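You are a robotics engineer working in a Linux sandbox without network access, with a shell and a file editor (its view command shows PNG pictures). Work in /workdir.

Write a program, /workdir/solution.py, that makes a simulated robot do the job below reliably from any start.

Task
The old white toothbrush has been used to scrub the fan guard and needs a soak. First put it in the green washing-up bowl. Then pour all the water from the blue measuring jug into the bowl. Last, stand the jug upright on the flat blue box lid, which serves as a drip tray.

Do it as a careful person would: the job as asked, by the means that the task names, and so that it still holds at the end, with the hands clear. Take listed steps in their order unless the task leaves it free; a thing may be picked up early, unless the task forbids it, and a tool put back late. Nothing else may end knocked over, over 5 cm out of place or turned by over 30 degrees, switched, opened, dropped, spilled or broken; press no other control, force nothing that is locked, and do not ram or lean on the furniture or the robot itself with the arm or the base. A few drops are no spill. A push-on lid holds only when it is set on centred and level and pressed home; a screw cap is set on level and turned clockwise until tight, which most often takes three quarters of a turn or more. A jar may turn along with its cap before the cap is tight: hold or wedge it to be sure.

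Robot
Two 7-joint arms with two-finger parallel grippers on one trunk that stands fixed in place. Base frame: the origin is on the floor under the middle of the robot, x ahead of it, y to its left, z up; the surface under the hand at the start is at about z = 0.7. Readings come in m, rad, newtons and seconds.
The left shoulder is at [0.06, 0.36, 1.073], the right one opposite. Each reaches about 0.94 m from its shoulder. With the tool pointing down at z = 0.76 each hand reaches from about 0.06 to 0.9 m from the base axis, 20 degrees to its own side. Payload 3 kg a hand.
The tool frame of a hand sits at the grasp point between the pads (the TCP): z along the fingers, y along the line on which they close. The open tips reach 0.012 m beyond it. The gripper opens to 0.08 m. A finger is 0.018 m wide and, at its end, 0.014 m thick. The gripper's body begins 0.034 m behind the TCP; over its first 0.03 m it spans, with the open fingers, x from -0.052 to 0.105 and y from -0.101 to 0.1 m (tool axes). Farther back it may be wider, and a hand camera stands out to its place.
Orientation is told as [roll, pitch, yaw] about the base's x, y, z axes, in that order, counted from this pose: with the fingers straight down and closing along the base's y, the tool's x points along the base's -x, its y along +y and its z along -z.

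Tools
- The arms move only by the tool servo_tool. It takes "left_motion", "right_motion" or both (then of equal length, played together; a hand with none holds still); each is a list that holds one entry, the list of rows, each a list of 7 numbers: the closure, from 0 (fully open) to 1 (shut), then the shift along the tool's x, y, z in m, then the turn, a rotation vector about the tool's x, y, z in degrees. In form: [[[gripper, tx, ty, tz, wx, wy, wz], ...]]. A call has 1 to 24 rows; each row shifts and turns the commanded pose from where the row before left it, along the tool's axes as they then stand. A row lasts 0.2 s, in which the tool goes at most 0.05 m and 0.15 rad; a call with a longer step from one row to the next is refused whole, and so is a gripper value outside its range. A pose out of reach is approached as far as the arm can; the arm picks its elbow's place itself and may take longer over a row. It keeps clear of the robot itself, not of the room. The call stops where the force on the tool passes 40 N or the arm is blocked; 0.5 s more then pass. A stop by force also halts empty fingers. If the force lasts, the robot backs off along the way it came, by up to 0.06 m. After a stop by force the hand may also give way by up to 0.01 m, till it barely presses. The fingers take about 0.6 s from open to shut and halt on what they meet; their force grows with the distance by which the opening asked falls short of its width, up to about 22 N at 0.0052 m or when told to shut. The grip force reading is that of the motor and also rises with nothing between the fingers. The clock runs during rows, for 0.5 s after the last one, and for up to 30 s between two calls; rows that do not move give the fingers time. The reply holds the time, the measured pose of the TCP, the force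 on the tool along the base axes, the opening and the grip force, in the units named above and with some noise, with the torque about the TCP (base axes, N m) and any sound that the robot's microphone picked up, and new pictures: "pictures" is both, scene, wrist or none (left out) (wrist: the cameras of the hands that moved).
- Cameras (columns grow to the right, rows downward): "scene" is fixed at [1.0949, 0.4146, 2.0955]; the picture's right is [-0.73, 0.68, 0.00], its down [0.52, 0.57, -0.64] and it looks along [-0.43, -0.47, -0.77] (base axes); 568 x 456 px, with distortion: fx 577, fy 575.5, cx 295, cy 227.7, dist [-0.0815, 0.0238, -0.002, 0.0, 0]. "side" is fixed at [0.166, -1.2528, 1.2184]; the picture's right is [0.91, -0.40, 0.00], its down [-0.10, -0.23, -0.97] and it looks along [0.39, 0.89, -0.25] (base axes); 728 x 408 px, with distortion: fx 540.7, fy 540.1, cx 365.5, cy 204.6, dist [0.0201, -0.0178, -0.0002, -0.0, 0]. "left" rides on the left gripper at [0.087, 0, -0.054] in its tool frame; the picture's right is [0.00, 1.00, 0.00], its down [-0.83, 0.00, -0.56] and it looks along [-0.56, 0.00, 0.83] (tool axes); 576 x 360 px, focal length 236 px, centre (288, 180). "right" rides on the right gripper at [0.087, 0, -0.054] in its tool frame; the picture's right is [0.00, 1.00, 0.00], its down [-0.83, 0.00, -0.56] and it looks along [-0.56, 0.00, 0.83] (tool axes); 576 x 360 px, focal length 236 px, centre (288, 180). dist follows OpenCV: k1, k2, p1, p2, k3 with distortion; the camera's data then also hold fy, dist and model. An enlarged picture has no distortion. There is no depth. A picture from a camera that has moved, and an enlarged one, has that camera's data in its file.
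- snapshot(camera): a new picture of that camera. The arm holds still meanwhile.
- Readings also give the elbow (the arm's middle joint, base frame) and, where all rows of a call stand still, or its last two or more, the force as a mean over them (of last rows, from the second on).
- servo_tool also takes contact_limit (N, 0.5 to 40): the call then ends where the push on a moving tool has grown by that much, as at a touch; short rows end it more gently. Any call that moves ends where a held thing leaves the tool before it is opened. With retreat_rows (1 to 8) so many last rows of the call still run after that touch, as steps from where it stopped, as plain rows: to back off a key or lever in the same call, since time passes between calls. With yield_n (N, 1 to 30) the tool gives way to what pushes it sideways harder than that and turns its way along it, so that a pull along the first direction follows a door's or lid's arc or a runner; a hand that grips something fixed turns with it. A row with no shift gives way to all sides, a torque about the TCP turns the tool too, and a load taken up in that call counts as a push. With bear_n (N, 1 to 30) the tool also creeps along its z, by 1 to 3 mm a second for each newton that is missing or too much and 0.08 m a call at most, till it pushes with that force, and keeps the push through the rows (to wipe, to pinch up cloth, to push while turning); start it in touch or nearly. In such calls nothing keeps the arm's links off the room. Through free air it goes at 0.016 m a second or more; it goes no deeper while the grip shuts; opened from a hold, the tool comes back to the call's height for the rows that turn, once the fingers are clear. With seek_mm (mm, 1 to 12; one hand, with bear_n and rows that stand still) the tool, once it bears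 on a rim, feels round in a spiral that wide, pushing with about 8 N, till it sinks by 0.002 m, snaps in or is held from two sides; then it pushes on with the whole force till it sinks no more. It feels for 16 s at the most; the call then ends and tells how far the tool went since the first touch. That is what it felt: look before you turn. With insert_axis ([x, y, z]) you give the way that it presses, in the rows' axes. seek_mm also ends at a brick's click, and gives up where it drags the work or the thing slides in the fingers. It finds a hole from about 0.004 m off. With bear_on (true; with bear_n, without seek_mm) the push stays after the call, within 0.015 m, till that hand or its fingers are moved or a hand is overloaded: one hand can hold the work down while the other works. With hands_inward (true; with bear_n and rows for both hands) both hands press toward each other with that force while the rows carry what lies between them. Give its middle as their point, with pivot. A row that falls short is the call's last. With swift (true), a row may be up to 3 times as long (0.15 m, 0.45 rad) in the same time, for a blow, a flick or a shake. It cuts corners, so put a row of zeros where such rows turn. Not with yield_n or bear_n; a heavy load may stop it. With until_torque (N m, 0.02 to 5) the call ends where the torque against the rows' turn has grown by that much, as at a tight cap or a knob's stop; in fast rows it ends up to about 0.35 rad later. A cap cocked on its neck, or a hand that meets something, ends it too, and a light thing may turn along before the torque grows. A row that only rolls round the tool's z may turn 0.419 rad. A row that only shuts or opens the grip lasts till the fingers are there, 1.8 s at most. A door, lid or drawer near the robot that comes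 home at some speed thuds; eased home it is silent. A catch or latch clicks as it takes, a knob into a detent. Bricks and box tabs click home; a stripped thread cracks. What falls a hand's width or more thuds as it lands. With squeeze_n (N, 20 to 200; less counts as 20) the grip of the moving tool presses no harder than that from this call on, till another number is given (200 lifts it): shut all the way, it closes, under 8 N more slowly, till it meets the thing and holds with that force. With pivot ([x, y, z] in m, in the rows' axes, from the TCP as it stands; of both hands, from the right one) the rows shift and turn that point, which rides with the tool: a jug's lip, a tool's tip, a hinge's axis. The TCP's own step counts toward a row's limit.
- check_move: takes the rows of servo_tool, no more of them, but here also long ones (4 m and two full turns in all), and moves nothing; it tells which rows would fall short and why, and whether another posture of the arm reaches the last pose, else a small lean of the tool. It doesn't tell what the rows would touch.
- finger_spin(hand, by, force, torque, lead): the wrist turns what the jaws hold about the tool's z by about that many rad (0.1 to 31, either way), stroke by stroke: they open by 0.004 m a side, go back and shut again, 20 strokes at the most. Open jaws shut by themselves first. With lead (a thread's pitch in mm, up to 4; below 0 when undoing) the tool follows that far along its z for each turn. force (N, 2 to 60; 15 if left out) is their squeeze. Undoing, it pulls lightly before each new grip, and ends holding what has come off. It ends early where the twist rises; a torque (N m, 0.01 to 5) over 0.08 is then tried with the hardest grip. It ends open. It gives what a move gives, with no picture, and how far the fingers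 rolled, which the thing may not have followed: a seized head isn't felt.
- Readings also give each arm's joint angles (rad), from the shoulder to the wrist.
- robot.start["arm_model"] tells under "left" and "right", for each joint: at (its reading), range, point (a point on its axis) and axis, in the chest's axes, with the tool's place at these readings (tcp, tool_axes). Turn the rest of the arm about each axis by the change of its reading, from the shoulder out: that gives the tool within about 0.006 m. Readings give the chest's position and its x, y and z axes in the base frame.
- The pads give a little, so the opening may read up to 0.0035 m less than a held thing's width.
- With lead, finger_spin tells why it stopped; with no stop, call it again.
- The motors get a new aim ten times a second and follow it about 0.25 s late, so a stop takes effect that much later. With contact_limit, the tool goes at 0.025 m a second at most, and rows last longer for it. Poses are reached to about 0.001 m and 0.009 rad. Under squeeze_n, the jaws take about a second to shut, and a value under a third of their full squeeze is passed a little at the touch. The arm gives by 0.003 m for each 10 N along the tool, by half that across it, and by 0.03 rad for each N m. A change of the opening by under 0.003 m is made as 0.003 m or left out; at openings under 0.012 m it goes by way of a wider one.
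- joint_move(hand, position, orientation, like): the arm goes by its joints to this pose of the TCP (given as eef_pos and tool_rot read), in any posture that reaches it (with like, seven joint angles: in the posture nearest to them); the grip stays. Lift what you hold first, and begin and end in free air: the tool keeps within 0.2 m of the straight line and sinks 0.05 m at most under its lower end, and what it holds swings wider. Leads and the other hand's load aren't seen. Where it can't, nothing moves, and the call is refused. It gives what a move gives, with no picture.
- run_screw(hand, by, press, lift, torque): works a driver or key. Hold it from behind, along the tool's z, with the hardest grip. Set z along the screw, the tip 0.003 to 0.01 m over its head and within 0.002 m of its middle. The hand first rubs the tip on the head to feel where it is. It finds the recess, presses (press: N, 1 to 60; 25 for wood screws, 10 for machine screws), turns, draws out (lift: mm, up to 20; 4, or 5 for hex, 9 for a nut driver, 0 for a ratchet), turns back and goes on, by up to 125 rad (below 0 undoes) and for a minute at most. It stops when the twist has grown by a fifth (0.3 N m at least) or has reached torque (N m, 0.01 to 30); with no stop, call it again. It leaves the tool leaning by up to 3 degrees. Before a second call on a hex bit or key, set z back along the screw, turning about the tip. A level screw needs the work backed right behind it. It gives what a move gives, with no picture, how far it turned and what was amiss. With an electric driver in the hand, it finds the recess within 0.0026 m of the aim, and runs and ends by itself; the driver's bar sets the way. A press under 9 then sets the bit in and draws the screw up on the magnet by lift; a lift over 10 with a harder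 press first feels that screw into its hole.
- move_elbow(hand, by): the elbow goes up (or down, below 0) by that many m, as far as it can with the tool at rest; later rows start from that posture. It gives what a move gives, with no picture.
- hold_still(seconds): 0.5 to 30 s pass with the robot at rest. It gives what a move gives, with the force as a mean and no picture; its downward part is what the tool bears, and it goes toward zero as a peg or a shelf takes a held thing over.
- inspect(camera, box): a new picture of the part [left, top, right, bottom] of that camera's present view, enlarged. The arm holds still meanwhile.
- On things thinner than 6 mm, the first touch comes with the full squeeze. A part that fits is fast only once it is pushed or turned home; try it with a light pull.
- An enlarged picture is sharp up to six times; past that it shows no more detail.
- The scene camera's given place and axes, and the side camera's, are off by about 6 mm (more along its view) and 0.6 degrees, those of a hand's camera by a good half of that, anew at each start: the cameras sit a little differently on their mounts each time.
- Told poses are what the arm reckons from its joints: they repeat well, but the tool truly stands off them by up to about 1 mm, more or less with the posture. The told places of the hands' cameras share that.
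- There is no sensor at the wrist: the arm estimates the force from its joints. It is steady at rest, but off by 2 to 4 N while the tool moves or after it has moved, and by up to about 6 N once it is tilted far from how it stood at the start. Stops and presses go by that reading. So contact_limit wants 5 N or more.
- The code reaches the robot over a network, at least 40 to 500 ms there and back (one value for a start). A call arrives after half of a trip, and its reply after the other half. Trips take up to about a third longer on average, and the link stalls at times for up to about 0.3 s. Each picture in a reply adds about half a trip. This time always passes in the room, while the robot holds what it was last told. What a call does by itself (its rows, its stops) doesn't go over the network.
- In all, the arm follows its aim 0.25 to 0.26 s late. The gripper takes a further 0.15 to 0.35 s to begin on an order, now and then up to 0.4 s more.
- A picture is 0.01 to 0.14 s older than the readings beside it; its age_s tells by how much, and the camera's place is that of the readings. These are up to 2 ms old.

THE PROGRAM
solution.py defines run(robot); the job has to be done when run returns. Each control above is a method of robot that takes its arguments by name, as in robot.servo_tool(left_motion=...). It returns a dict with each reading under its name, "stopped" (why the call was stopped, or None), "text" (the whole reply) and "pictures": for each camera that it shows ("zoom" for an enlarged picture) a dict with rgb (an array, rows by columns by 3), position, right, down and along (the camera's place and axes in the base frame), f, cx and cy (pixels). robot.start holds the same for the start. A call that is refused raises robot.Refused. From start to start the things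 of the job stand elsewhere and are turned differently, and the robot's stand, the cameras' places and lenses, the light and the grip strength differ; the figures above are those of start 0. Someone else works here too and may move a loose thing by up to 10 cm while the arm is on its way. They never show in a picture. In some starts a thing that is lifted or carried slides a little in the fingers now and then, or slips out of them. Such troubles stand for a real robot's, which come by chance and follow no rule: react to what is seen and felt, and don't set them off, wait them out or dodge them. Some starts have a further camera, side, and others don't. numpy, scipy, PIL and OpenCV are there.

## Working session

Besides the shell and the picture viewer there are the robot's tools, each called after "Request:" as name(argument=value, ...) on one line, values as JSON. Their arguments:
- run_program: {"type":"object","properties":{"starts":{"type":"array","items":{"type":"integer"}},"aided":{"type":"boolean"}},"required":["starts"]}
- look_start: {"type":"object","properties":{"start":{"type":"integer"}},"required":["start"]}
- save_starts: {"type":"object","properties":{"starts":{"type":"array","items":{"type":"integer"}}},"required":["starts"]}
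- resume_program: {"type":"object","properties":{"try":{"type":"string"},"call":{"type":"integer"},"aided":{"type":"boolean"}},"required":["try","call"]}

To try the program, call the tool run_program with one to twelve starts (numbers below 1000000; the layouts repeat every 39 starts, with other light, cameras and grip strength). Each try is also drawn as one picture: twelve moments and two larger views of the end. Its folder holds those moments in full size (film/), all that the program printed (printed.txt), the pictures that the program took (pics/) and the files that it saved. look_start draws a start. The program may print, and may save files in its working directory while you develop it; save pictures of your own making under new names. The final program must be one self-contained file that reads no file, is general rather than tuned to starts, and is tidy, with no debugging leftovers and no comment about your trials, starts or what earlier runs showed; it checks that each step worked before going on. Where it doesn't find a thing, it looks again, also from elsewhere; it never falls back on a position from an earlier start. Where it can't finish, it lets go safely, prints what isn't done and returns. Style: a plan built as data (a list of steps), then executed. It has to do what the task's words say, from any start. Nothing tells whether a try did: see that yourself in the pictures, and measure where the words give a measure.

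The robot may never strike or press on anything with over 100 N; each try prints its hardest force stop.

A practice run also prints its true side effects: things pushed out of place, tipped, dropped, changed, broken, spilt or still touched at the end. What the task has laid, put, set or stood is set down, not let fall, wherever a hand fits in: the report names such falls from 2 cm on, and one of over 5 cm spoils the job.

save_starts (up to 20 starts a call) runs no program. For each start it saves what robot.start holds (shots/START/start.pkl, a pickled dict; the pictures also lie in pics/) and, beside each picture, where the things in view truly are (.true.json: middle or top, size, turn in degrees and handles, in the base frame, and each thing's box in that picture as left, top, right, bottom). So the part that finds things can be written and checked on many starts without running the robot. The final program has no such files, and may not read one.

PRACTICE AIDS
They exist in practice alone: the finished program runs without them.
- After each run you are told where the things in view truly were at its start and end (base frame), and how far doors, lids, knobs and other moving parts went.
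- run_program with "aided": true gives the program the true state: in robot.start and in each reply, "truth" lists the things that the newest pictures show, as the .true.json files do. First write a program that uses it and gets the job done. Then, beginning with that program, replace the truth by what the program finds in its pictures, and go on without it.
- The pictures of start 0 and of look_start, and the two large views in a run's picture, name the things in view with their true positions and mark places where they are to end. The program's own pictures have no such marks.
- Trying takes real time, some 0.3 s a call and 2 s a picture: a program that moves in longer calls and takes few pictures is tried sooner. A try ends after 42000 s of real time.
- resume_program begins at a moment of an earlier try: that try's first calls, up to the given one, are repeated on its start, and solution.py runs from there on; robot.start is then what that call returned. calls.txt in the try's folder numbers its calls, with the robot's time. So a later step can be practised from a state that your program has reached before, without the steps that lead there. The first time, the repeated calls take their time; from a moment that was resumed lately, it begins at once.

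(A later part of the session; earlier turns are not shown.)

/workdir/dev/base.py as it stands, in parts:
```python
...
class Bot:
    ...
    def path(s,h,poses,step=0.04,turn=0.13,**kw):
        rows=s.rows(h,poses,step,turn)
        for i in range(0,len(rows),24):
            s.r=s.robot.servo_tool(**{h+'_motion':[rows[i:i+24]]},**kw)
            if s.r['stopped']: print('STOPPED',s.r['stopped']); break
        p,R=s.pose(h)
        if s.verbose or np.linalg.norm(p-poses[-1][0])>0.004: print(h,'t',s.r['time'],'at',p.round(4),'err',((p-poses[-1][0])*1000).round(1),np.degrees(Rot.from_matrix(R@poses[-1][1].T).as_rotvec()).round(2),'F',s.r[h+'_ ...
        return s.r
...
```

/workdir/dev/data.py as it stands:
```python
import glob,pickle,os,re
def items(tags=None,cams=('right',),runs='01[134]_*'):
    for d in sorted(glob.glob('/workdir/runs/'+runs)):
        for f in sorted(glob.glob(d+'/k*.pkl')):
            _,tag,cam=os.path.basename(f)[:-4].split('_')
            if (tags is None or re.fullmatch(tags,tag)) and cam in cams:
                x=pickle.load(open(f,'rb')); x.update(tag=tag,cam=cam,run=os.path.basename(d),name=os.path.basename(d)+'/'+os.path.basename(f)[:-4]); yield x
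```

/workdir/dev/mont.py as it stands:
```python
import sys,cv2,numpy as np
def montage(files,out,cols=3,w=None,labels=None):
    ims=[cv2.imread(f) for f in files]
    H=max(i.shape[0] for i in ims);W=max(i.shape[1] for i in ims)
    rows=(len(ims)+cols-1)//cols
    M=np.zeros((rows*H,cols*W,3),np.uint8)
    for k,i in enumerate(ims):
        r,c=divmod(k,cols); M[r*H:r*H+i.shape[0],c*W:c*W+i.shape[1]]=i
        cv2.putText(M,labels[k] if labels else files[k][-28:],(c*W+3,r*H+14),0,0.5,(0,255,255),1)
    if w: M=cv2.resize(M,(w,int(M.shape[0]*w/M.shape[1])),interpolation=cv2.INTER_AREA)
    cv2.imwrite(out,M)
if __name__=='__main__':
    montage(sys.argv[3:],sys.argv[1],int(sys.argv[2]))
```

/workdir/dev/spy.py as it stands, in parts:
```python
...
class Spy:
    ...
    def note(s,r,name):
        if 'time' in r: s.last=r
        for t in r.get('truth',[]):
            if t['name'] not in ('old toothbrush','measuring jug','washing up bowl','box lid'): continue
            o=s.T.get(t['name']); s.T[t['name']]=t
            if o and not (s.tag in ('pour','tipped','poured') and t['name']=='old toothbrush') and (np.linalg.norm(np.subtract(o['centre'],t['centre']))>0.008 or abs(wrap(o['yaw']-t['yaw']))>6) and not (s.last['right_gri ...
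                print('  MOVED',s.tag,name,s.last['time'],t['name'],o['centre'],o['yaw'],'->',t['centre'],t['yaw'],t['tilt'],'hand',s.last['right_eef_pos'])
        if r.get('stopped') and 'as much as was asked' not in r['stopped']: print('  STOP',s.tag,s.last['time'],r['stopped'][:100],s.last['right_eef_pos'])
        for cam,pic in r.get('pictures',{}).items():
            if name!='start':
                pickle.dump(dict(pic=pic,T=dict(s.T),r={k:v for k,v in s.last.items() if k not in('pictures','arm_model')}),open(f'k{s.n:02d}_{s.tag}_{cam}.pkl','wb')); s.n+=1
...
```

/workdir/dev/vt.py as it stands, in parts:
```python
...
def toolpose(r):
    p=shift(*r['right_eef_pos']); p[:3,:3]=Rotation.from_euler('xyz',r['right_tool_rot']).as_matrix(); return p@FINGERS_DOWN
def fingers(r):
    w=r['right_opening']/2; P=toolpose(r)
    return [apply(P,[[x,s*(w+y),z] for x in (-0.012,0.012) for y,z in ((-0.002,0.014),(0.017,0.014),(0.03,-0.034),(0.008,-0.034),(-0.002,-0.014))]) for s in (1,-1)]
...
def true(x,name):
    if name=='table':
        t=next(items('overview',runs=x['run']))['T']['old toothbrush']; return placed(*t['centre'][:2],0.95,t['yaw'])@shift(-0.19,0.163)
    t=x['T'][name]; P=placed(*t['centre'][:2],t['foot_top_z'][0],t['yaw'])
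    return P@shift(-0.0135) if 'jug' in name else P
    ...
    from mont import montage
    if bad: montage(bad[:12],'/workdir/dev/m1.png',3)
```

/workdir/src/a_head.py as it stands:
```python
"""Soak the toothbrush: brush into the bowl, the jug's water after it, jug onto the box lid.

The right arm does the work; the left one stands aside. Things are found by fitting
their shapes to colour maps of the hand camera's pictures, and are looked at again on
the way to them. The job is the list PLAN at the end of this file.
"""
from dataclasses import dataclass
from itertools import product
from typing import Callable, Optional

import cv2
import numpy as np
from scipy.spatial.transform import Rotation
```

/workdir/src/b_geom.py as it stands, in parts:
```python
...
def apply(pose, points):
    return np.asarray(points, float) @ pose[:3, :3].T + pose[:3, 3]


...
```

Request:
run_program(starts=[56,57,58,62,63,64,65,66,68,69,70,71], aided=true)

```text
start 56: the program ran to its end; ended at 191 s after 67 calls; force stops 0; side effects: none; picture: runs/020_start56/film.png
truly, at the start (base frame, m): old toothbrush middle [0.798, -0.442, 0.963], turned -85.0 degrees; washing up bowl middle [0.47, -0.63, 0.775], turned -90.0 degrees; measuring jug middle [0.586, -0.355, 0.772], turned 10.0 degrees; box lid middle [0.422, 0.013, 0.712], turned -86.0 degrees
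truly, at the end (base frame, m): old toothbrush middle [0.448, -0.587, 0.719], turned -127.0 degrees; washing up bowl middle [0.47, -0.63, 0.775], turned -90.0 degrees; measuring jug middle [0.406, 0.006, 0.792], turned -119.0 degrees; box lid middle [0.422, 0.013, 0.712], turned -86.0 degrees
truly, parts that move: motor shaft turns from 0 (shut) to 360 (open) degrees: 0 at the start, 0 to 0 on the way, -0 at the end; right leg of the lap table turns from 0 (shut) to 97 (open) degrees: -0 at the start, -0 to -0 on the way, -0 at the end; fifth rim clip of the small front guard turns from 0 (shut) to 70 (open) degrees: 70 at the start, 70 to 70 on the way, 70 at the end
  see k9 jug 1.31 err -1 -1 2
  see k12 bowl 1.65 err -5 -10 6
  see k14 lid 1.64 err -8 -16 10
Done: the toothbrush soaks in the bowl and the jug stands on the lid.
  t+0 take(y95,l0) o11.7 t+4 take(y131,l0,p30) o3.1 w8.6 w2.6 t+33

start 57: the program ran to its end; ended at 220 s after 78 calls; force stops 0; side effects: none; picture: runs/020_start57/film.png
truly, at the start (base frame, m): old toothbrush middle [0.798, -0.392, 0.963], turned -85.0 degrees; washing up bowl middle [0.414, -0.53, 0.775], turned 86.0 degrees; measuring jug middle [0.411, -0.217, 0.772], turned 14.0 degrees; box lid middle [0.468, 0.176, 0.712], turned 69.0 degrees
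truly, at the end (base frame, m): old toothbrush middle [0.404, -0.497, 0.719], turned -117.0 degrees; washing up bowl middle [0.414, -0.53, 0.775], turned 86.0 degrees; measuring jug middle [0.45, 0.168, 0.792], turned -122.0 degrees; box lid middle [0.468, 0.176, 0.712], turned 69.0 degrees; fifth rim clip of the small front guard middle [0.756, 0.146, 0.779], turned to 70.0 degrees (shut 0.0, open 70.0)
truly, parts that move: motor shaft turns from 0 (shut) to 360 (open) degrees: 0 at the start, 0 to 0 on the way, -0 at the end; right leg of the lap table turns from 0 (shut) to 97 (open) degrees: -0 at the start, -0 to -0 on the way, -0 at the end; fifth rim clip of the small front guard turns from 0 (shut) to 70 (open) degrees: 70 at the start, 70 to 70 on the way, 70 at the end; fourth rim clip of the small front guard turns from 0 (shut) to 70 (open) degrees: 70 at the start, 70 to 70 on the way, 70 at the end
  STOP pickupbrush 41.5 stopped in row 8 (right hand): the held thing left the tool; the commanded pose is now the measured  [0.8036, -0.4243, 1.0091]
Setback while trying to pick up the toothbrush: stopped in row 8 (right hand): the held thing left the tool; the commanded pose is now the measured one
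Done: the toothbrush soaks in the bowl and the jug stands on the lid.
  t+1 take(y94,l0) t+0 take(y94,l0) o11.6 t+5 take(y135,l0,p30) o4.7 w6.1 w0.3 t-1

start 58: the program ran to its end; ended at 180 s after 66 calls; force stops 0; side effects: none; picture: runs/020_start58/film.png
truly, at the start (base frame, m): old toothbrush middle [0.798, -0.492, 0.963], turned -85.0 degrees; washing up bowl middle [0.494, -0.65, 0.775], turned -178.0 degrees; measuring jug middle [0.413, -0.223, 0.772], turned 20.0 degrees; box lid middle [0.437, 0.099, 0.712], turned 94.0 degrees
truly, at the end (base frame, m): old toothbrush middle [0.551, -0.639, 0.719], turned 44.0 degrees; washing up bowl middle [0.494, -0.65, 0.775], turned -178.0 degrees; measuring jug middle [0.438, 0.087, 0.792], turned -77.0 degrees; box lid middle [0.437, 0.099, 0.712], turned 94.0 degrees; fifth rim clip of the small front guard middle [0.755, 0.046, 0.779], turned to 70.0 degrees (shut 0.0, open 70.0)
truly, parts that move: motor shaft turns from 0 (shut) to 360 (open) degrees: 0 at the start, 0 to 0 on the way, 0 at the end; right leg of the lap table turns from 0 (shut) to 97 (open) degrees: -0 at the start, -0 to -0 on the way, -0 at the end; fourth rim clip of the large front guard turns from 0 (shut) to 70 (open) degrees: 70 at the start, 70 to 70 on the way, 70 at the end; fifth rim clip of the small front guard turns from 0 (shut) to 70 (open) degrees: 70 at the start, 70 to 70 on the way, 70 at the end; fourth rim clip of the small front guard turns from 0 (shut) to 70 (open) degrees: 70 at the start, 70 to 70 on the way, 70 at the end
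Done: the toothbrush soaks in the bowl and the jug stands on the lid.
  t-1 take(y95,l0) o11.5 t+3 take(y81,l0,p-30) o2.8 w5.9 w1.2 t+24

start 62: the program ran to its end; ended at 247 s after 111 calls; force stops 0; side effects: none; picture: runs/020_start62/film.png
truly, at the start (base frame, m): old toothbrush middle [0.848, -0.441, 0.963], turned -85.0 degrees; washing up bowl middle [0.52, -0.63, 0.775], turned -90.0 degrees; measuring jug middle [0.581, -0.279, 0.772], turned -100.0 degrees; box lid middle [0.486, 0.09, 0.712], turned -119.0 degrees; fifth rim clip of the small front guard middle [0.805, 0.096, 0.779], turned to 70.0 degrees (shut 0.0, open 70.0)
truly, at the end (base frame, m): old toothbrush middle [0.848, -0.441, 0.963], turned -85.0 degrees; washing up bowl middle [0.52, -0.63, 0.775], turned -90.0 degrees; measuring jug middle [0.581, -0.279, 0.772], turned -100.0 degrees; box lid middle [0.486, 0.09, 0.712], turned -119.0 degrees; motor shaft middle [1.002, -0.402, 1.02], turned to -0.0 degrees (shut 0.0, open 360.0); folding lap table middle [1.0, -0.25, 0.932], turned -86.0 degrees; large white rear guard middle [1.056, -0.221, 1.048], turned -67.0 degrees; right leg of the lap table middle [1.018, -0.496, 0.766], turned to -0.0 degrees (shut 0.0, open 97.0); fourth rim clip of the large front guard middle [1.042, -0.635, 0.788], turned to 70.0 degrees (shut 0.0, open 70.0); wall fan middle [1.199, -0.327, 1.02], turned -2.0 degrees; green pull ring middle [1.024, -0.124, 0.954], turned -58.0 degrees; black phone middle [0.912, -0.69, 0.704], turned -110.0 degrees
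truly, parts that move: fifth rim clip of the small front guard turns from 0 (shut) to 70 (open) degrees: 70 at the start, 70 to 70 on the way, 70 at the end; motor shaft turns from 0 (shut) to 360 (open) degrees: 0 at the start, 0 to 0 on the way, -0 at the end; right leg of the lap table turns from 0 (shut) to 97 (open) degrees: -0 at the start, -0 to -0 on the way, -0 at the end; fourth rim clip of the large front guard turns from 0 (shut) to 70 (open) degrees: 70 at the start, 70 to 70 on the way, 70 at the end
  see k7 bowl 1.48 err -20 -5 86
  see k10 bowl 1.49 err -20 -5 86
Setback while trying to lay the toothbrush in the bowl: the bowl is not where it seemed to be
  see k13 bowl 1.49 err -20 -5 86
  see k16 bowl 1.48 err -20 -5 86
Setback while trying to lay the toothbrush in the bowl: the bowl is not where it seemed to be
  see k19 bowl 1.48 err -20 -5 86
  see k22 bowl 1.48 err -20 -5 86
Setback while trying to lay the toothbrush in the bowl: the bowl is not where it seemed to be
  see k25 bowl 1.48 err -20 -5 86
  see k28 bowl 1.49 err -20 -5 86
Setback while trying to lay the toothbrush in the bowl: the bowl is not where it seemed to be
  see k31 bowl 1.48 err -20 -5 86
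  see k34 bowl 1.49 err -20 -5 86
Setback while trying to lay the toothbrush in the bowl: the bowl is not where it seemed to be
Not done: lay the toothbrush in the bowl; pick up the jug; pour the water into the bowl; stand the jug on the lid.
  t+1 take(y95,l4) o11.5 t+0

start 63: the program ran to its end; ended at 267 s after 112 calls; force stops 0; side effects: none; picture: runs/020_start63/film.png
truly, at the start (base frame, m): old toothbrush middle [0.848, -0.392, 0.963], turned -85.0 degrees; washing up bowl middle [0.52, -0.58, 0.775], turned -90.0 degrees; measuring jug middle [0.644, -0.175, 0.772], turned -125.0 degrees; box lid middle [0.462, 0.18, 0.712], turned -82.0 degrees
truly, at the end (base frame, m): old toothbrush middle [0.849, -0.392, 0.963], turned -85.0 degrees; washing up bowl middle [0.52, -0.58, 0.775], turned -90.0 degrees; measuring jug middle [0.644, -0.175, 0.772], turned -125.0 degrees; box lid middle [0.462, 0.18, 0.712], turned -82.0 degrees; motor shaft middle [1.002, -0.353, 1.02], turned to -0.0 degrees (shut 0.0, open 360.0); folding lap table middle [1.0, -0.2, 0.932], turned -86.0 degrees; large white rear guard middle [1.056, -0.171, 1.048], turned -67.0 degrees; right leg of the lap table middle [1.018, -0.446, 0.766], turned to -0.0 degrees (shut 0.0, open 97.0); fourth rim clip of the large front guard middle [1.042, -0.585, 0.788], turned to 70.0 degrees (shut 0.0, open 70.0); wall fan middle [1.199, -0.277, 1.02], turned -2.0 degrees; green pull ring middle [1.024, -0.074, 0.954], turned -58.0 degrees; black phone middle [0.912, -0.64, 0.704], turned -110.0 degrees
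truly, parts that move: motor shaft turns from 0 (shut) to 360 (open) degrees: 0 at the start, 0 to 0 on the way, -0 at the end; right leg of the lap table turns from 0 (shut) to 97 (open) degrees: -0 at the start, -0 to -0 on the way, -0 at the end; fourth rim clip of the large front guard turns from 0 (shut) to 70 (open) degrees: 70 at the start, 70 to 70 on the way, 70 at the end
  see k8 bowl 1.50 err -35 0 -88
  see k11 bowl 1.50 err -35 0 88
Setback while trying to lay the toothbrush in the bowl: the bowl is not where it seemed to be
  see k14 bowl 1.50 err -35 0 -88
  see k17 bowl 1.50 err -35 0 88
Setback while trying to lay the toothbrush in the bowl: the bowl is not where it seemed to be
  see k20 bowl 1.50 err -35 0 88
  see k23 bowl 1.50 err -35 0 -88
Setback while trying to lay the toothbrush in the bowl: the bowl is not where it seemed to be
  see k26 bowl 1.50 err -35 0 -88
  see k29 bowl 1.50 err -35 0 -88
Setback while trying to lay the toothbrush in the bowl: the bowl is not where it seemed to be
  see k32 bowl 1.50 err -35 0 -88
  see k35 bowl 1.50 err -35 0 -88
Setback while trying to lay the toothbrush in the bowl: the bowl is not where it seemed to be
Not done: lay the toothbrush in the bowl; pick up the jug; pour the water into the bowl; stand the jug on the lid.
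  t+0 take(y95,l8) o11.2 t+1

start 64: the program ran to its end; ended at 194 s after 67 calls; force stops 0; side effects: none; picture: runs/020_start64/film.png
truly, at the start (base frame, m): old toothbrush middle [0.798, -0.441, 0.963], turned -85.0 degrees; washing up bowl middle [0.511, -0.535, 0.775], turned -11.0 degrees; measuring jug middle [0.57, -0.199, 0.772], turned 128.0 degrees; box lid middle [0.447, 0.165, 0.712], turned -90.0 degrees
truly, at the end (base frame, m): old toothbrush middle [0.534, -0.548, 0.719], turned 167.0 degrees; washing up bowl middle [0.511, -0.535, 0.775], turned -11.0 degrees; measuring jug middle [0.433, 0.168, 0.792], turned 155.0 degrees; box lid middle [0.447, 0.165, 0.712], turned -90.0 degrees
truly, parts that move: motor shaft turns from 0 (shut) to 360 (open) degrees: 0 at the start, 0 to 0 on the way, 0 at the end; right leg of the lap table turns from 0 (shut) to 97 (open) degrees: -0 at the start, -0 to -0 on the way, -0 at the end; fifth rim clip of the small front guard turns from 0 (shut) to 70 (open) degrees: 70 at the start, 70 to 70 on the way, 70 at the end; fourth rim clip of the small front guard turns from 0 (shut) to 70 (open) degrees: 70 at the start, 70 to 70 on the way, 70 at the end
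Done: the toothbrush soaks in the bowl and the jug stands on the lid.
  t+0 take(y95,l0) o11.6 t+2 take(y67,l0,p30) o3.4 w6.8 w-0.0 t-1

start 65: the program ran to its end; ended at 194 s after 82 calls; force stops 0; side effects: none; picture: runs/020_start65/film.png
truly, at the start (base frame, m): old toothbrush middle [0.848, -0.442, 0.963], turned -85.0 degrees; washing up bowl middle [0.596, -0.595, 0.775], turned -2.0 degrees; measuring jug middle [0.417, -0.243, 0.772], turned -173.0 degrees; box lid middle [0.519, 0.064, 0.712], turned 85.0 degrees
truly, at the end (base frame, m): old toothbrush middle [0.638, -0.615, 0.719], turned -105.0 degrees; washing up bowl middle [0.596, -0.595, 0.775], turned -2.0 degrees; measuring jug middle [0.514, 0.062, 0.792], turned -139.0 degrees; box lid middle [0.519, 0.064, 0.712], turned 85.0 degrees
truly, parts that move: motor shaft turns from 0 (shut) to 360 (open) degrees: 0 at the start, 0 to 0 on the way, -0 at the end; right leg of the lap table turns from 0 (shut) to 97 (open) degrees: -0 at the start, -0 to -0 on the way, -0 at the end; fourth rim clip of the large front guard turns from 0 (shut) to 70 (open) degrees: 70 at the start, 70 to 70 on the way, 70 at the end; fifth rim clip of the small front guard turns from 0 (shut) to 70 (open) degrees: 70 at the start, 70 to 70 on the way, 70 at the end; fourth rim clip of the small front guard turns from 0 (shut) to 70 (open) degrees: 70 at the start, 70 to 70 on the way, 70 at the end
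  STOP pickupbrush 35.8 stopped in row 9 (right hand): the held thing left the tool; the commanded pose is now the measured  [0.8437, -0.4654, 1.021]
Setback while trying to pick up the toothbrush: stopped in row 9 (right hand): the held thing left the tool; the commanded pose is now the measured one
Done: the toothbrush soaks in the bowl and the jug stands on the lid.
  t-0 take(y94,l8) t-0 take(y90,l8) o11.3 t+6 take(y64,l0,p-30) o2.9 w4.3 w-0.2 t-0

start 66: the program ran to its end; ended at 167 s after 65 calls; force stops 0; side effects: none; picture: runs/020_start66/film.png
truly, at the start (base frame, m): old toothbrush middle [0.748, -0.442, 0.963], turned -85.0 degrees; washing up bowl middle [0.42, -0.63, 0.775], turned -90.0 degrees; measuring jug middle [0.519, -0.319, 0.772], turned -152.0 degrees; box lid middle [0.419, 0.058, 0.712], turned 73.0 degrees; fifth rim clip of the small front guard middle [0.706, 0.096, 0.779], turned to 70.0 degrees (shut 0.0, open 70.0)
truly, at the end (base frame, m): old toothbrush middle [0.44, -0.601, 0.719], turned -52.0 degrees; washing up bowl middle [0.42, -0.63, 0.775], turned -90.0 degrees; measuring jug middle [0.415, 0.053, 0.792], turned -142.0 degrees; box lid middle [0.419, 0.058, 0.712], turned 73.0 degrees; fifth rim clip of the small front guard middle [0.706, 0.096, 0.779], turned to 70.0 degrees (shut 0.0, open 70.0)
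truly, parts that move: fifth rim clip of the small front guard turns from 0 (shut) to 70 (open) degrees: 70 at the start, 70 to 70 on the way, 70 at the end; motor shaft turns from 0 (shut) to 360 (open) degrees: 0 at the start, 0 to 0 on the way, 0 at the end; right leg of the lap table turns from 0 (shut) to 97 (open) degrees: -0 at the start, -0 to -0 on the way, -0 at the end; fourth rim clip of the large front guard turns from 0 (shut) to 70 (open) degrees: 70 at the start, 70 to 70 on the way, 70 at the end; fourth rim clip of the small front guard turns from 0 (shut) to 70 (open) degrees: 70 at the start, 70 to 70 on the way, 70 at the end
  see k5 brush 1.77 err 11 1 0
Done: the toothbrush soaks in the bowl and the jug stands on the lid.
  t+0 take(y95,l0) o11.6 t+2 take(y88,l0,p-30) o4.3 w8.0 w0.8 t-0

start 68: the program ran to its end; ended at 172 s after 68 calls; force stops 0; side effects: none; picture: runs/020_start68/film.png
truly, at the start (base frame, m): old toothbrush middle [0.748, -0.492, 0.963], turned -85.0 degrees; washing up bowl middle [0.42, -0.68, 0.775], turned -90.0 degrees; measuring jug middle [0.527, -0.379, 0.772], turned -75.0 degrees; box lid middle [0.345, 0.089, 0.712], turned 99.0 degrees
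truly, at the end (base frame, m): old toothbrush middle [0.407, -0.644, 0.719], turned -130.0 degrees; washing up bowl middle [0.42, -0.68, 0.775], turned -90.0 degrees; measuring jug middle [0.319, 0.075, 0.792], turned -118.0 degrees; box lid middle [0.345, 0.089, 0.712], turned 99.0 degrees
truly, parts that move: motor shaft turns from 0 (shut) to 360 (open) degrees: 0 at the start, 0 to 0 on the way, 0 at the end; right leg of the lap table turns from 0 (shut) to 97 (open) degrees: -0 at the start, -0 to -0 on the way, -0 at the end; fifth rim clip of the small front guard turns from 0 (shut) to 70 (open) degrees: 70 at the start, 70 to 70 on the way, 70 at the end
  see k9 jug 1.29 err 2 -4 1
  see k15 lid 1.58 err 4 20 5
Done: the toothbrush soaks in the bowl and the jug stands on the lid.
  t-2 take(y94,l0) o11.5 t+0 take(y46,l0,p30) o4.6 w6.7 w2.4 t+2

start 69: the program ran to its end; ended at 632 s after 288 calls; force stops 0; side effects: jug tipped; picture: runs/020_start69/film.png
truly, at the start (base frame, m): old toothbrush middle [0.798, -0.441, 0.963], turned -85.0 degrees; washing up bowl middle [0.47, -0.63, 0.775], turned -90.0 degrees; measuring jug middle [0.374, -0.326, 0.772], turned -102.0 degrees; box lid middle [0.392, 0.148, 0.712], turned 91.0 degrees; fifth rim clip of the small front guard middle [0.755, 0.096, 0.779], turned to 70.0 degrees (shut 0.0, open 70.0)
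truly, at the end (base frame, m): old toothbrush middle [0.452, -0.604, 0.719], turned -118.0 degrees; washing up bowl middle [0.47, -0.63, 0.775], turned -90.0 degrees; measuring jug middle [0.444, -0.356, 0.748], turned -179.0 degrees; box lid middle [0.392, 0.148, 0.712], turned 91.0 degrees
truly, parts that move: fifth rim clip of the small front guard turns from 0 (shut) to 70 (open) degrees: 70 at the start, 70 to 70 on the way, 70 at the end; motor shaft turns from 0 (shut) to 360 (open) degrees: 0 at the start, 0 to 0 on the way, 0 at the end; right leg of the lap table turns from 0 (shut) to 97 (open) degrees: -0 at the start, -0 to -0 on the way, -0 at the end
-15 132
  see k51 jug 0.92 err 6 -22 -51
  see k52 jug 0.91 err 9 10 126
Setback while trying to pick up the jug: the jug is not where it seemed to be
  see k53 jug 1.07 err 20 -16 124
  see k54 jug 0.84 err 3 15 124
  see k55 jug 0.82 err 14 -16 134
  see k56 jug 0.94 err 4 -23 -49
  see k57 jug 0.90 err 7 11 125
  see k58 jug 1.08 err 21 -15 124
  see k59 jug 0.84 err -1 18 123
  see k60 jug 0.80 err 26 -24 -79
  see k61 jug 0.93 err 9 -22 -53
  see k62 jug 0.91 err 8 11 125
  see k63 jug 1.06 err 21 -14 124
  see k64 jug 0.86 err 3 16 124
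  see k65 jug 0.83 err 14 -16 135
  see k66 jug 0.89 err 1 -23 -49
  see k67 jug 0.92 err 10 9 126
  see k68 jug 1.10 err 21 -14 124
  see k69 jug 0.86 err 3 16 125
  see k70 jug 0.78 err -2 -49 112
  see k71 jug 0.90 err 0 -23 -48
  see k72 jug 0.92 err 10 10 126
Setback while trying to pick up the jug: the jug is not where it seemed to be
  see k73 jug 1.08 err 21 -15 124
  see k74 jug 0.86 err -0 19 123
  see k75 jug 0.82 err 26 -24 -79
  see k76 jug 0.94 err 3 -23 -49
  see k77 jug 0.92 err 8 12 125
  see k78 jug 1.08 err 21 -15 124
  see k79 jug 0.83 err 4 16 125
  see k80 jug 0.85 err 14 -16 134
  see k81 jug 0.94 err 5 -23 -50
  see k82 jug 0.94 err 7 12 125
  see k83 jug 1.08 err 21 -14 124
  see k84 jug 0.86 err -0 18 123
  see k85 jug 0.80 err 26 -25 -79
  see k86 jug 0.94 err 4 -22 -49
  see k87 jug 0.94 err 9 9 126
  see k88 jug 1.06 err 21 -15 124
  see k89 jug 0.84 err 3 15 124
  see k90 jug 0.80 err 26 -23 -79
  see k91 jug 0.94 err 4 -22 -49
  see k92 jug 0.91 err 8 11 126
Setback while trying to pick up the jug: the jug is not where it seemed to be
  see k93 jug 1.06 err 20 -15 124
  see k94 jug 0.89 err -2 18 123
  see k95 jug 0.84 err -2 -55 110
  see k96 jug 0.94 err 3 -22 -49
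  see k97 jug 0.92 err 9 10 125
  see k98 jug 1.07 err 21 -15 124
  see k99 jug 0.85 err 3 17 125
  see k100 jug 0.85 err 14 -15 134
  see k101 jug 0.90 err 10 -22 -53
  see k102 jug 0.91 err 7 11 125
  see k103 jug 1.08 err 20 -14 124
  see k104 jug 0.84 err -1 19 122
  see k105 jug 0.84 err 14 -16 135
  see k106 jug 0.91 err 10 -22 -53
  see k107 jug 0.93 err 9 10 126
  see k108 jug 1.09 err 21 -15 124
  see k109 jug 0.86 err -1 19 123
  see k110 jug 0.81 err 14 -16 134
  see k111 jug 0.92 err 4 -22 -50
  see k112 jug 0.91 err 7 11 125
Setback while trying to pick up the jug: the jug is not where it seemed to be
Not done: pick up the jug; stand the jug on the lid.
  t-0 take(y94,l0) o11.5 t+6 take(y18,l0,p30) o4.3 w5.0 w1.1

start 70: the program ran to its end; ended at 196 s after 71 calls; force stops 0; side effects: none; picture: runs/020_start70/film.png
truly, at the start (base frame, m): old toothbrush middle [0.848, -0.492, 0.963], turned -85.0 degrees; washing up bowl middle [0.52, -0.68, 0.775], turned -90.0 degrees; measuring jug middle [0.657, -0.278, 0.772], turned -55.0 degrees; box lid middle [0.512, 0.085, 0.712], turned 76.0 degrees
truly, at the end (base frame, m): old toothbrush middle [0.525, -0.64, 0.719], turned -73.0 degrees; washing up bowl middle [0.52, -0.68, 0.775], turned -90.0 degrees; measuring jug middle [0.517, 0.067, 0.792], turned -78.0 degrees; box lid middle [0.512, 0.085, 0.712], turned 76.0 degrees; fifth rim clip of the small front guard middle [0.805, 0.046, 0.779], turned to 70.0 degrees (shut 0.0, open 70.0)
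truly, parts that move: motor shaft turns from 0 (shut) to 360 (open) degrees: 0 at the start, 0 to 0 on the way, 0 at the end; right leg of the lap table turns from 0 (shut) to 97 (open) degrees: -0 at the start, -0 to -0 on the way, -0 at the end; fifth rim clip of the small front guard turns from 0 (shut) to 70 (open) degrees: 70 at the start, 70 to 70 on the way, 70 at the end; left leg of the lap table turns from 0 (shut) to 97 (open) degrees: -0 at the start, -0 to -0 on the way, -0 at the end
  see k9 jug 1.18 err 4 -6 0
Done: the toothbrush soaks in the bowl and the jug stands on the lid.
  t+0 take(y94,l8) o11.2 t+6 take(y5,l0,p-30) o3.6 w6.4 w-0.2 t-1

start 71: the program ran to its end; ended at 177 s after 66 calls; force stops 0; side effects: none; picture: runs/020_start71/film.png
truly, at the start (base frame, m): old toothbrush middle [0.798, -0.441, 0.963], turned -85.0 degrees; washing up bowl middle [0.47, -0.63, 0.775], turned -90.0 degrees; measuring jug middle [0.394, -0.314, 0.772], turned 159.0 degrees; box lid middle [0.423, 0.207, 0.712], turned -8.0 degrees
truly, at the end (base frame, m): old toothbrush middle [0.476, -0.595, 0.719], turned -77.0 degrees; washing up bowl middle [0.47, -0.63, 0.775], turned -90.0 degrees; measuring jug middle [0.411, 0.195, 0.792], turned -138.0 degrees; box lid middle [0.423, 0.207, 0.712], turned -8.0 degrees
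truly, parts that move: motor shaft turns from 0 (shut) to 360 (open) degrees: 0 at the start, 0 to 0 on the way, 0 at the end; right leg of the lap table turns from 0 (shut) to 97 (open) degrees: -0 at the start, -0 to -0 on the way, -0 at the end; fourth rim clip of the large front guard turns from 0 (shut) to 70 (open) degrees: 70 at the start, 70 to 70 on the way, 70 at the end; fifth rim clip of the small front guard turns from 0 (shut) to 70 (open) degrees: 70 at the start, 70 to 70 on the way, 70 at the end; fourth rim clip of the small front guard turns from 0 (shut) to 70 (open) degrees: 70 at the start, 70 to 70 on the way, 70 at the end
  see k14 lid 1.33 err 3 -7 0
Done: the toothbrush soaks in the bowl and the jug stands on the lid.
  t+1 take(y94,l0) o11.5 t+2 take(y39,l0,p-30) o4.2 w7.4 w0.6 t+2
```

```bash
cd /workdir; head -12 runs/020_start69/printed.txt | cut -c1-220; sed -n '50,66p' runs/020_start69/calls.txt | tr '\n' ';'; python - <<'EOF'
import sys; sys.path.insert(0,'dev')
from vt import *
from mont import montage
out=[]
for run in ('020_start69','020_start56','020_start58','020_start64'):
    n=0
    for x in items('pour|standjugonlid',runs=run):
        t=x['T']['measuring jug']; P=toolpose(x['r'])
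        print(x['name'],x['r']['time'],'tilt',t['tilt'],'centre in tool',(apply(np.linalg.inv(P),t['centre'])*1000).round(),'foot',round(t['foot_top_z'][0]-P[2,3],3),'open',x['r']['right_opening'],x['r']['right_grip_force'])
        f='/tmp/'+x['name'].replace('/','_')[4:19]+'.png'; cv2.imwrite(f,cv2.resize(x['pic']['rgb'][:,:,::-1],None,fx=0.8,fy=0.8,interpolation=cv2.INTER_AREA)); out.append(f); n+=1
    if n<3:
        for x in list(items('pickupjug',runs=run))[3:6-n]:
            f='/tmp/'+x['name'].replace('/','_')[4:19]+'.png'; cv2.imwrite(f,cv2.resize(x['pic']['rgb'][:,:,::-1],None,fx=0.8,fy=0.8,interpolation=cv2.INTER_AREA)); out.append(f)
montage(out,'dev/m1.png',3)
EOF
```

```text
  MOVED standjugonlid servo_tool 143.9 measuring jug [0.432, -0.386, 0.974] -123.0 -> [0.501, -0.353, 0.762] 179.0 86 hand [0.4117, -0.224, 1.0347]
  STOP standjugonlid 143.9 stopped in row 14 (right hand): the held thing left the tool; the commanded pose is now the measured [0.4117, -0.224, 1.0347]
Setback while trying to stand the jug on the lid: stopped in row 14 (right hand): the held thing left the tool; the commanded pose is now the measured one
  MOVED standjugonlid servo_tool 145.6 measuring jug [0.501, -0.353, 0.762] 179.0 -> [0.444, -0.356, 0.748] -179.0 86 hand [0.4114, -0.2256, 1.0598]
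  see k13 jug 1.08 err 20 -16 124
  see k14 jug 0.84 err -2 17 123
  see k15 jug 0.79 err 14 -17 135
  see k16 jug 0.92 err 5 -22 -51
  see k17 jug 0.89 err 6 10 124
  see k18 jug 1.07 err 20 -16 124
  see k19 jug 0.87 err -2 17 122
  see k20 jug 0.80 err 14 -16 135
50 125.1 s hold_still;51 127.3 s hold_still;52 132.3 s servo_tool;53 134.7 s servo_tool;54 136.4 s hold_still;55 140.6 s servo_tool;56 143.9 s servo_tool;57 145.6 s servo_tool;58 147.0 s servo_tool;59 149.4 s servo_tool;60 149.6 s snapshot;61 153.7 s servo_tool;62 153.8 s snapshot;63 158.0 s servo_tool;64 158.1 s snapshot;65 162.0 s servo_tool;66 162.2 s snapshot;020_start69/k12_pour_right 103.5 tilt 1 centre in tool [ 5. 38. 50.] foot -0.122 open 0.0043 44.0
020_start56/k12_pour_right 123.9 tilt 5 centre in tool [ 6. 35. 79.] foot -0.159 open 0.0035 24.8
020_start56/k13_standjugonlid_right 170.1 tilt 3 centre in tool [ 3. 38. 81.] foot -0.155 open 0.0027 25.1
020_start56/k14_standjugonlid_right 177.7 tilt 3 centre in tool [ 3. 38. 82.] foot -0.155 open 0.0027 25.1
020_start58/k12_pour_right 115.0 tilt 1 centre in tool [-6. 40. 75.] foot -0.147 open 0.0028 43.0
020_start58/k13_standjugonlid_right 160.8 tilt 1 centre in tool [-7. 40. 75.] foot -0.146 open 0.0025 42.9
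020_start58/k14_standjugonlid_right 168.1 tilt 1 centre in tool [-6. 40. 75.] foot -0.146 open 0.0025 43.0
020_start64/k12_pour_right 122.5 tilt 1 centre in tool [ -5. -39.  51.] foot -0.122 open 0.0034 31.5
020_start64/k13_standjugonlid_right 172.6 tilt 1 centre in tool [ -5. -41.  50.] foot -0.121 open 0.0029 31.1
020_start64/k14_standjugonlid_right 180.3 tilt 1 centre in tool [ -4. -41.  50.] foot -0.122 open 0.0029 31.2
```

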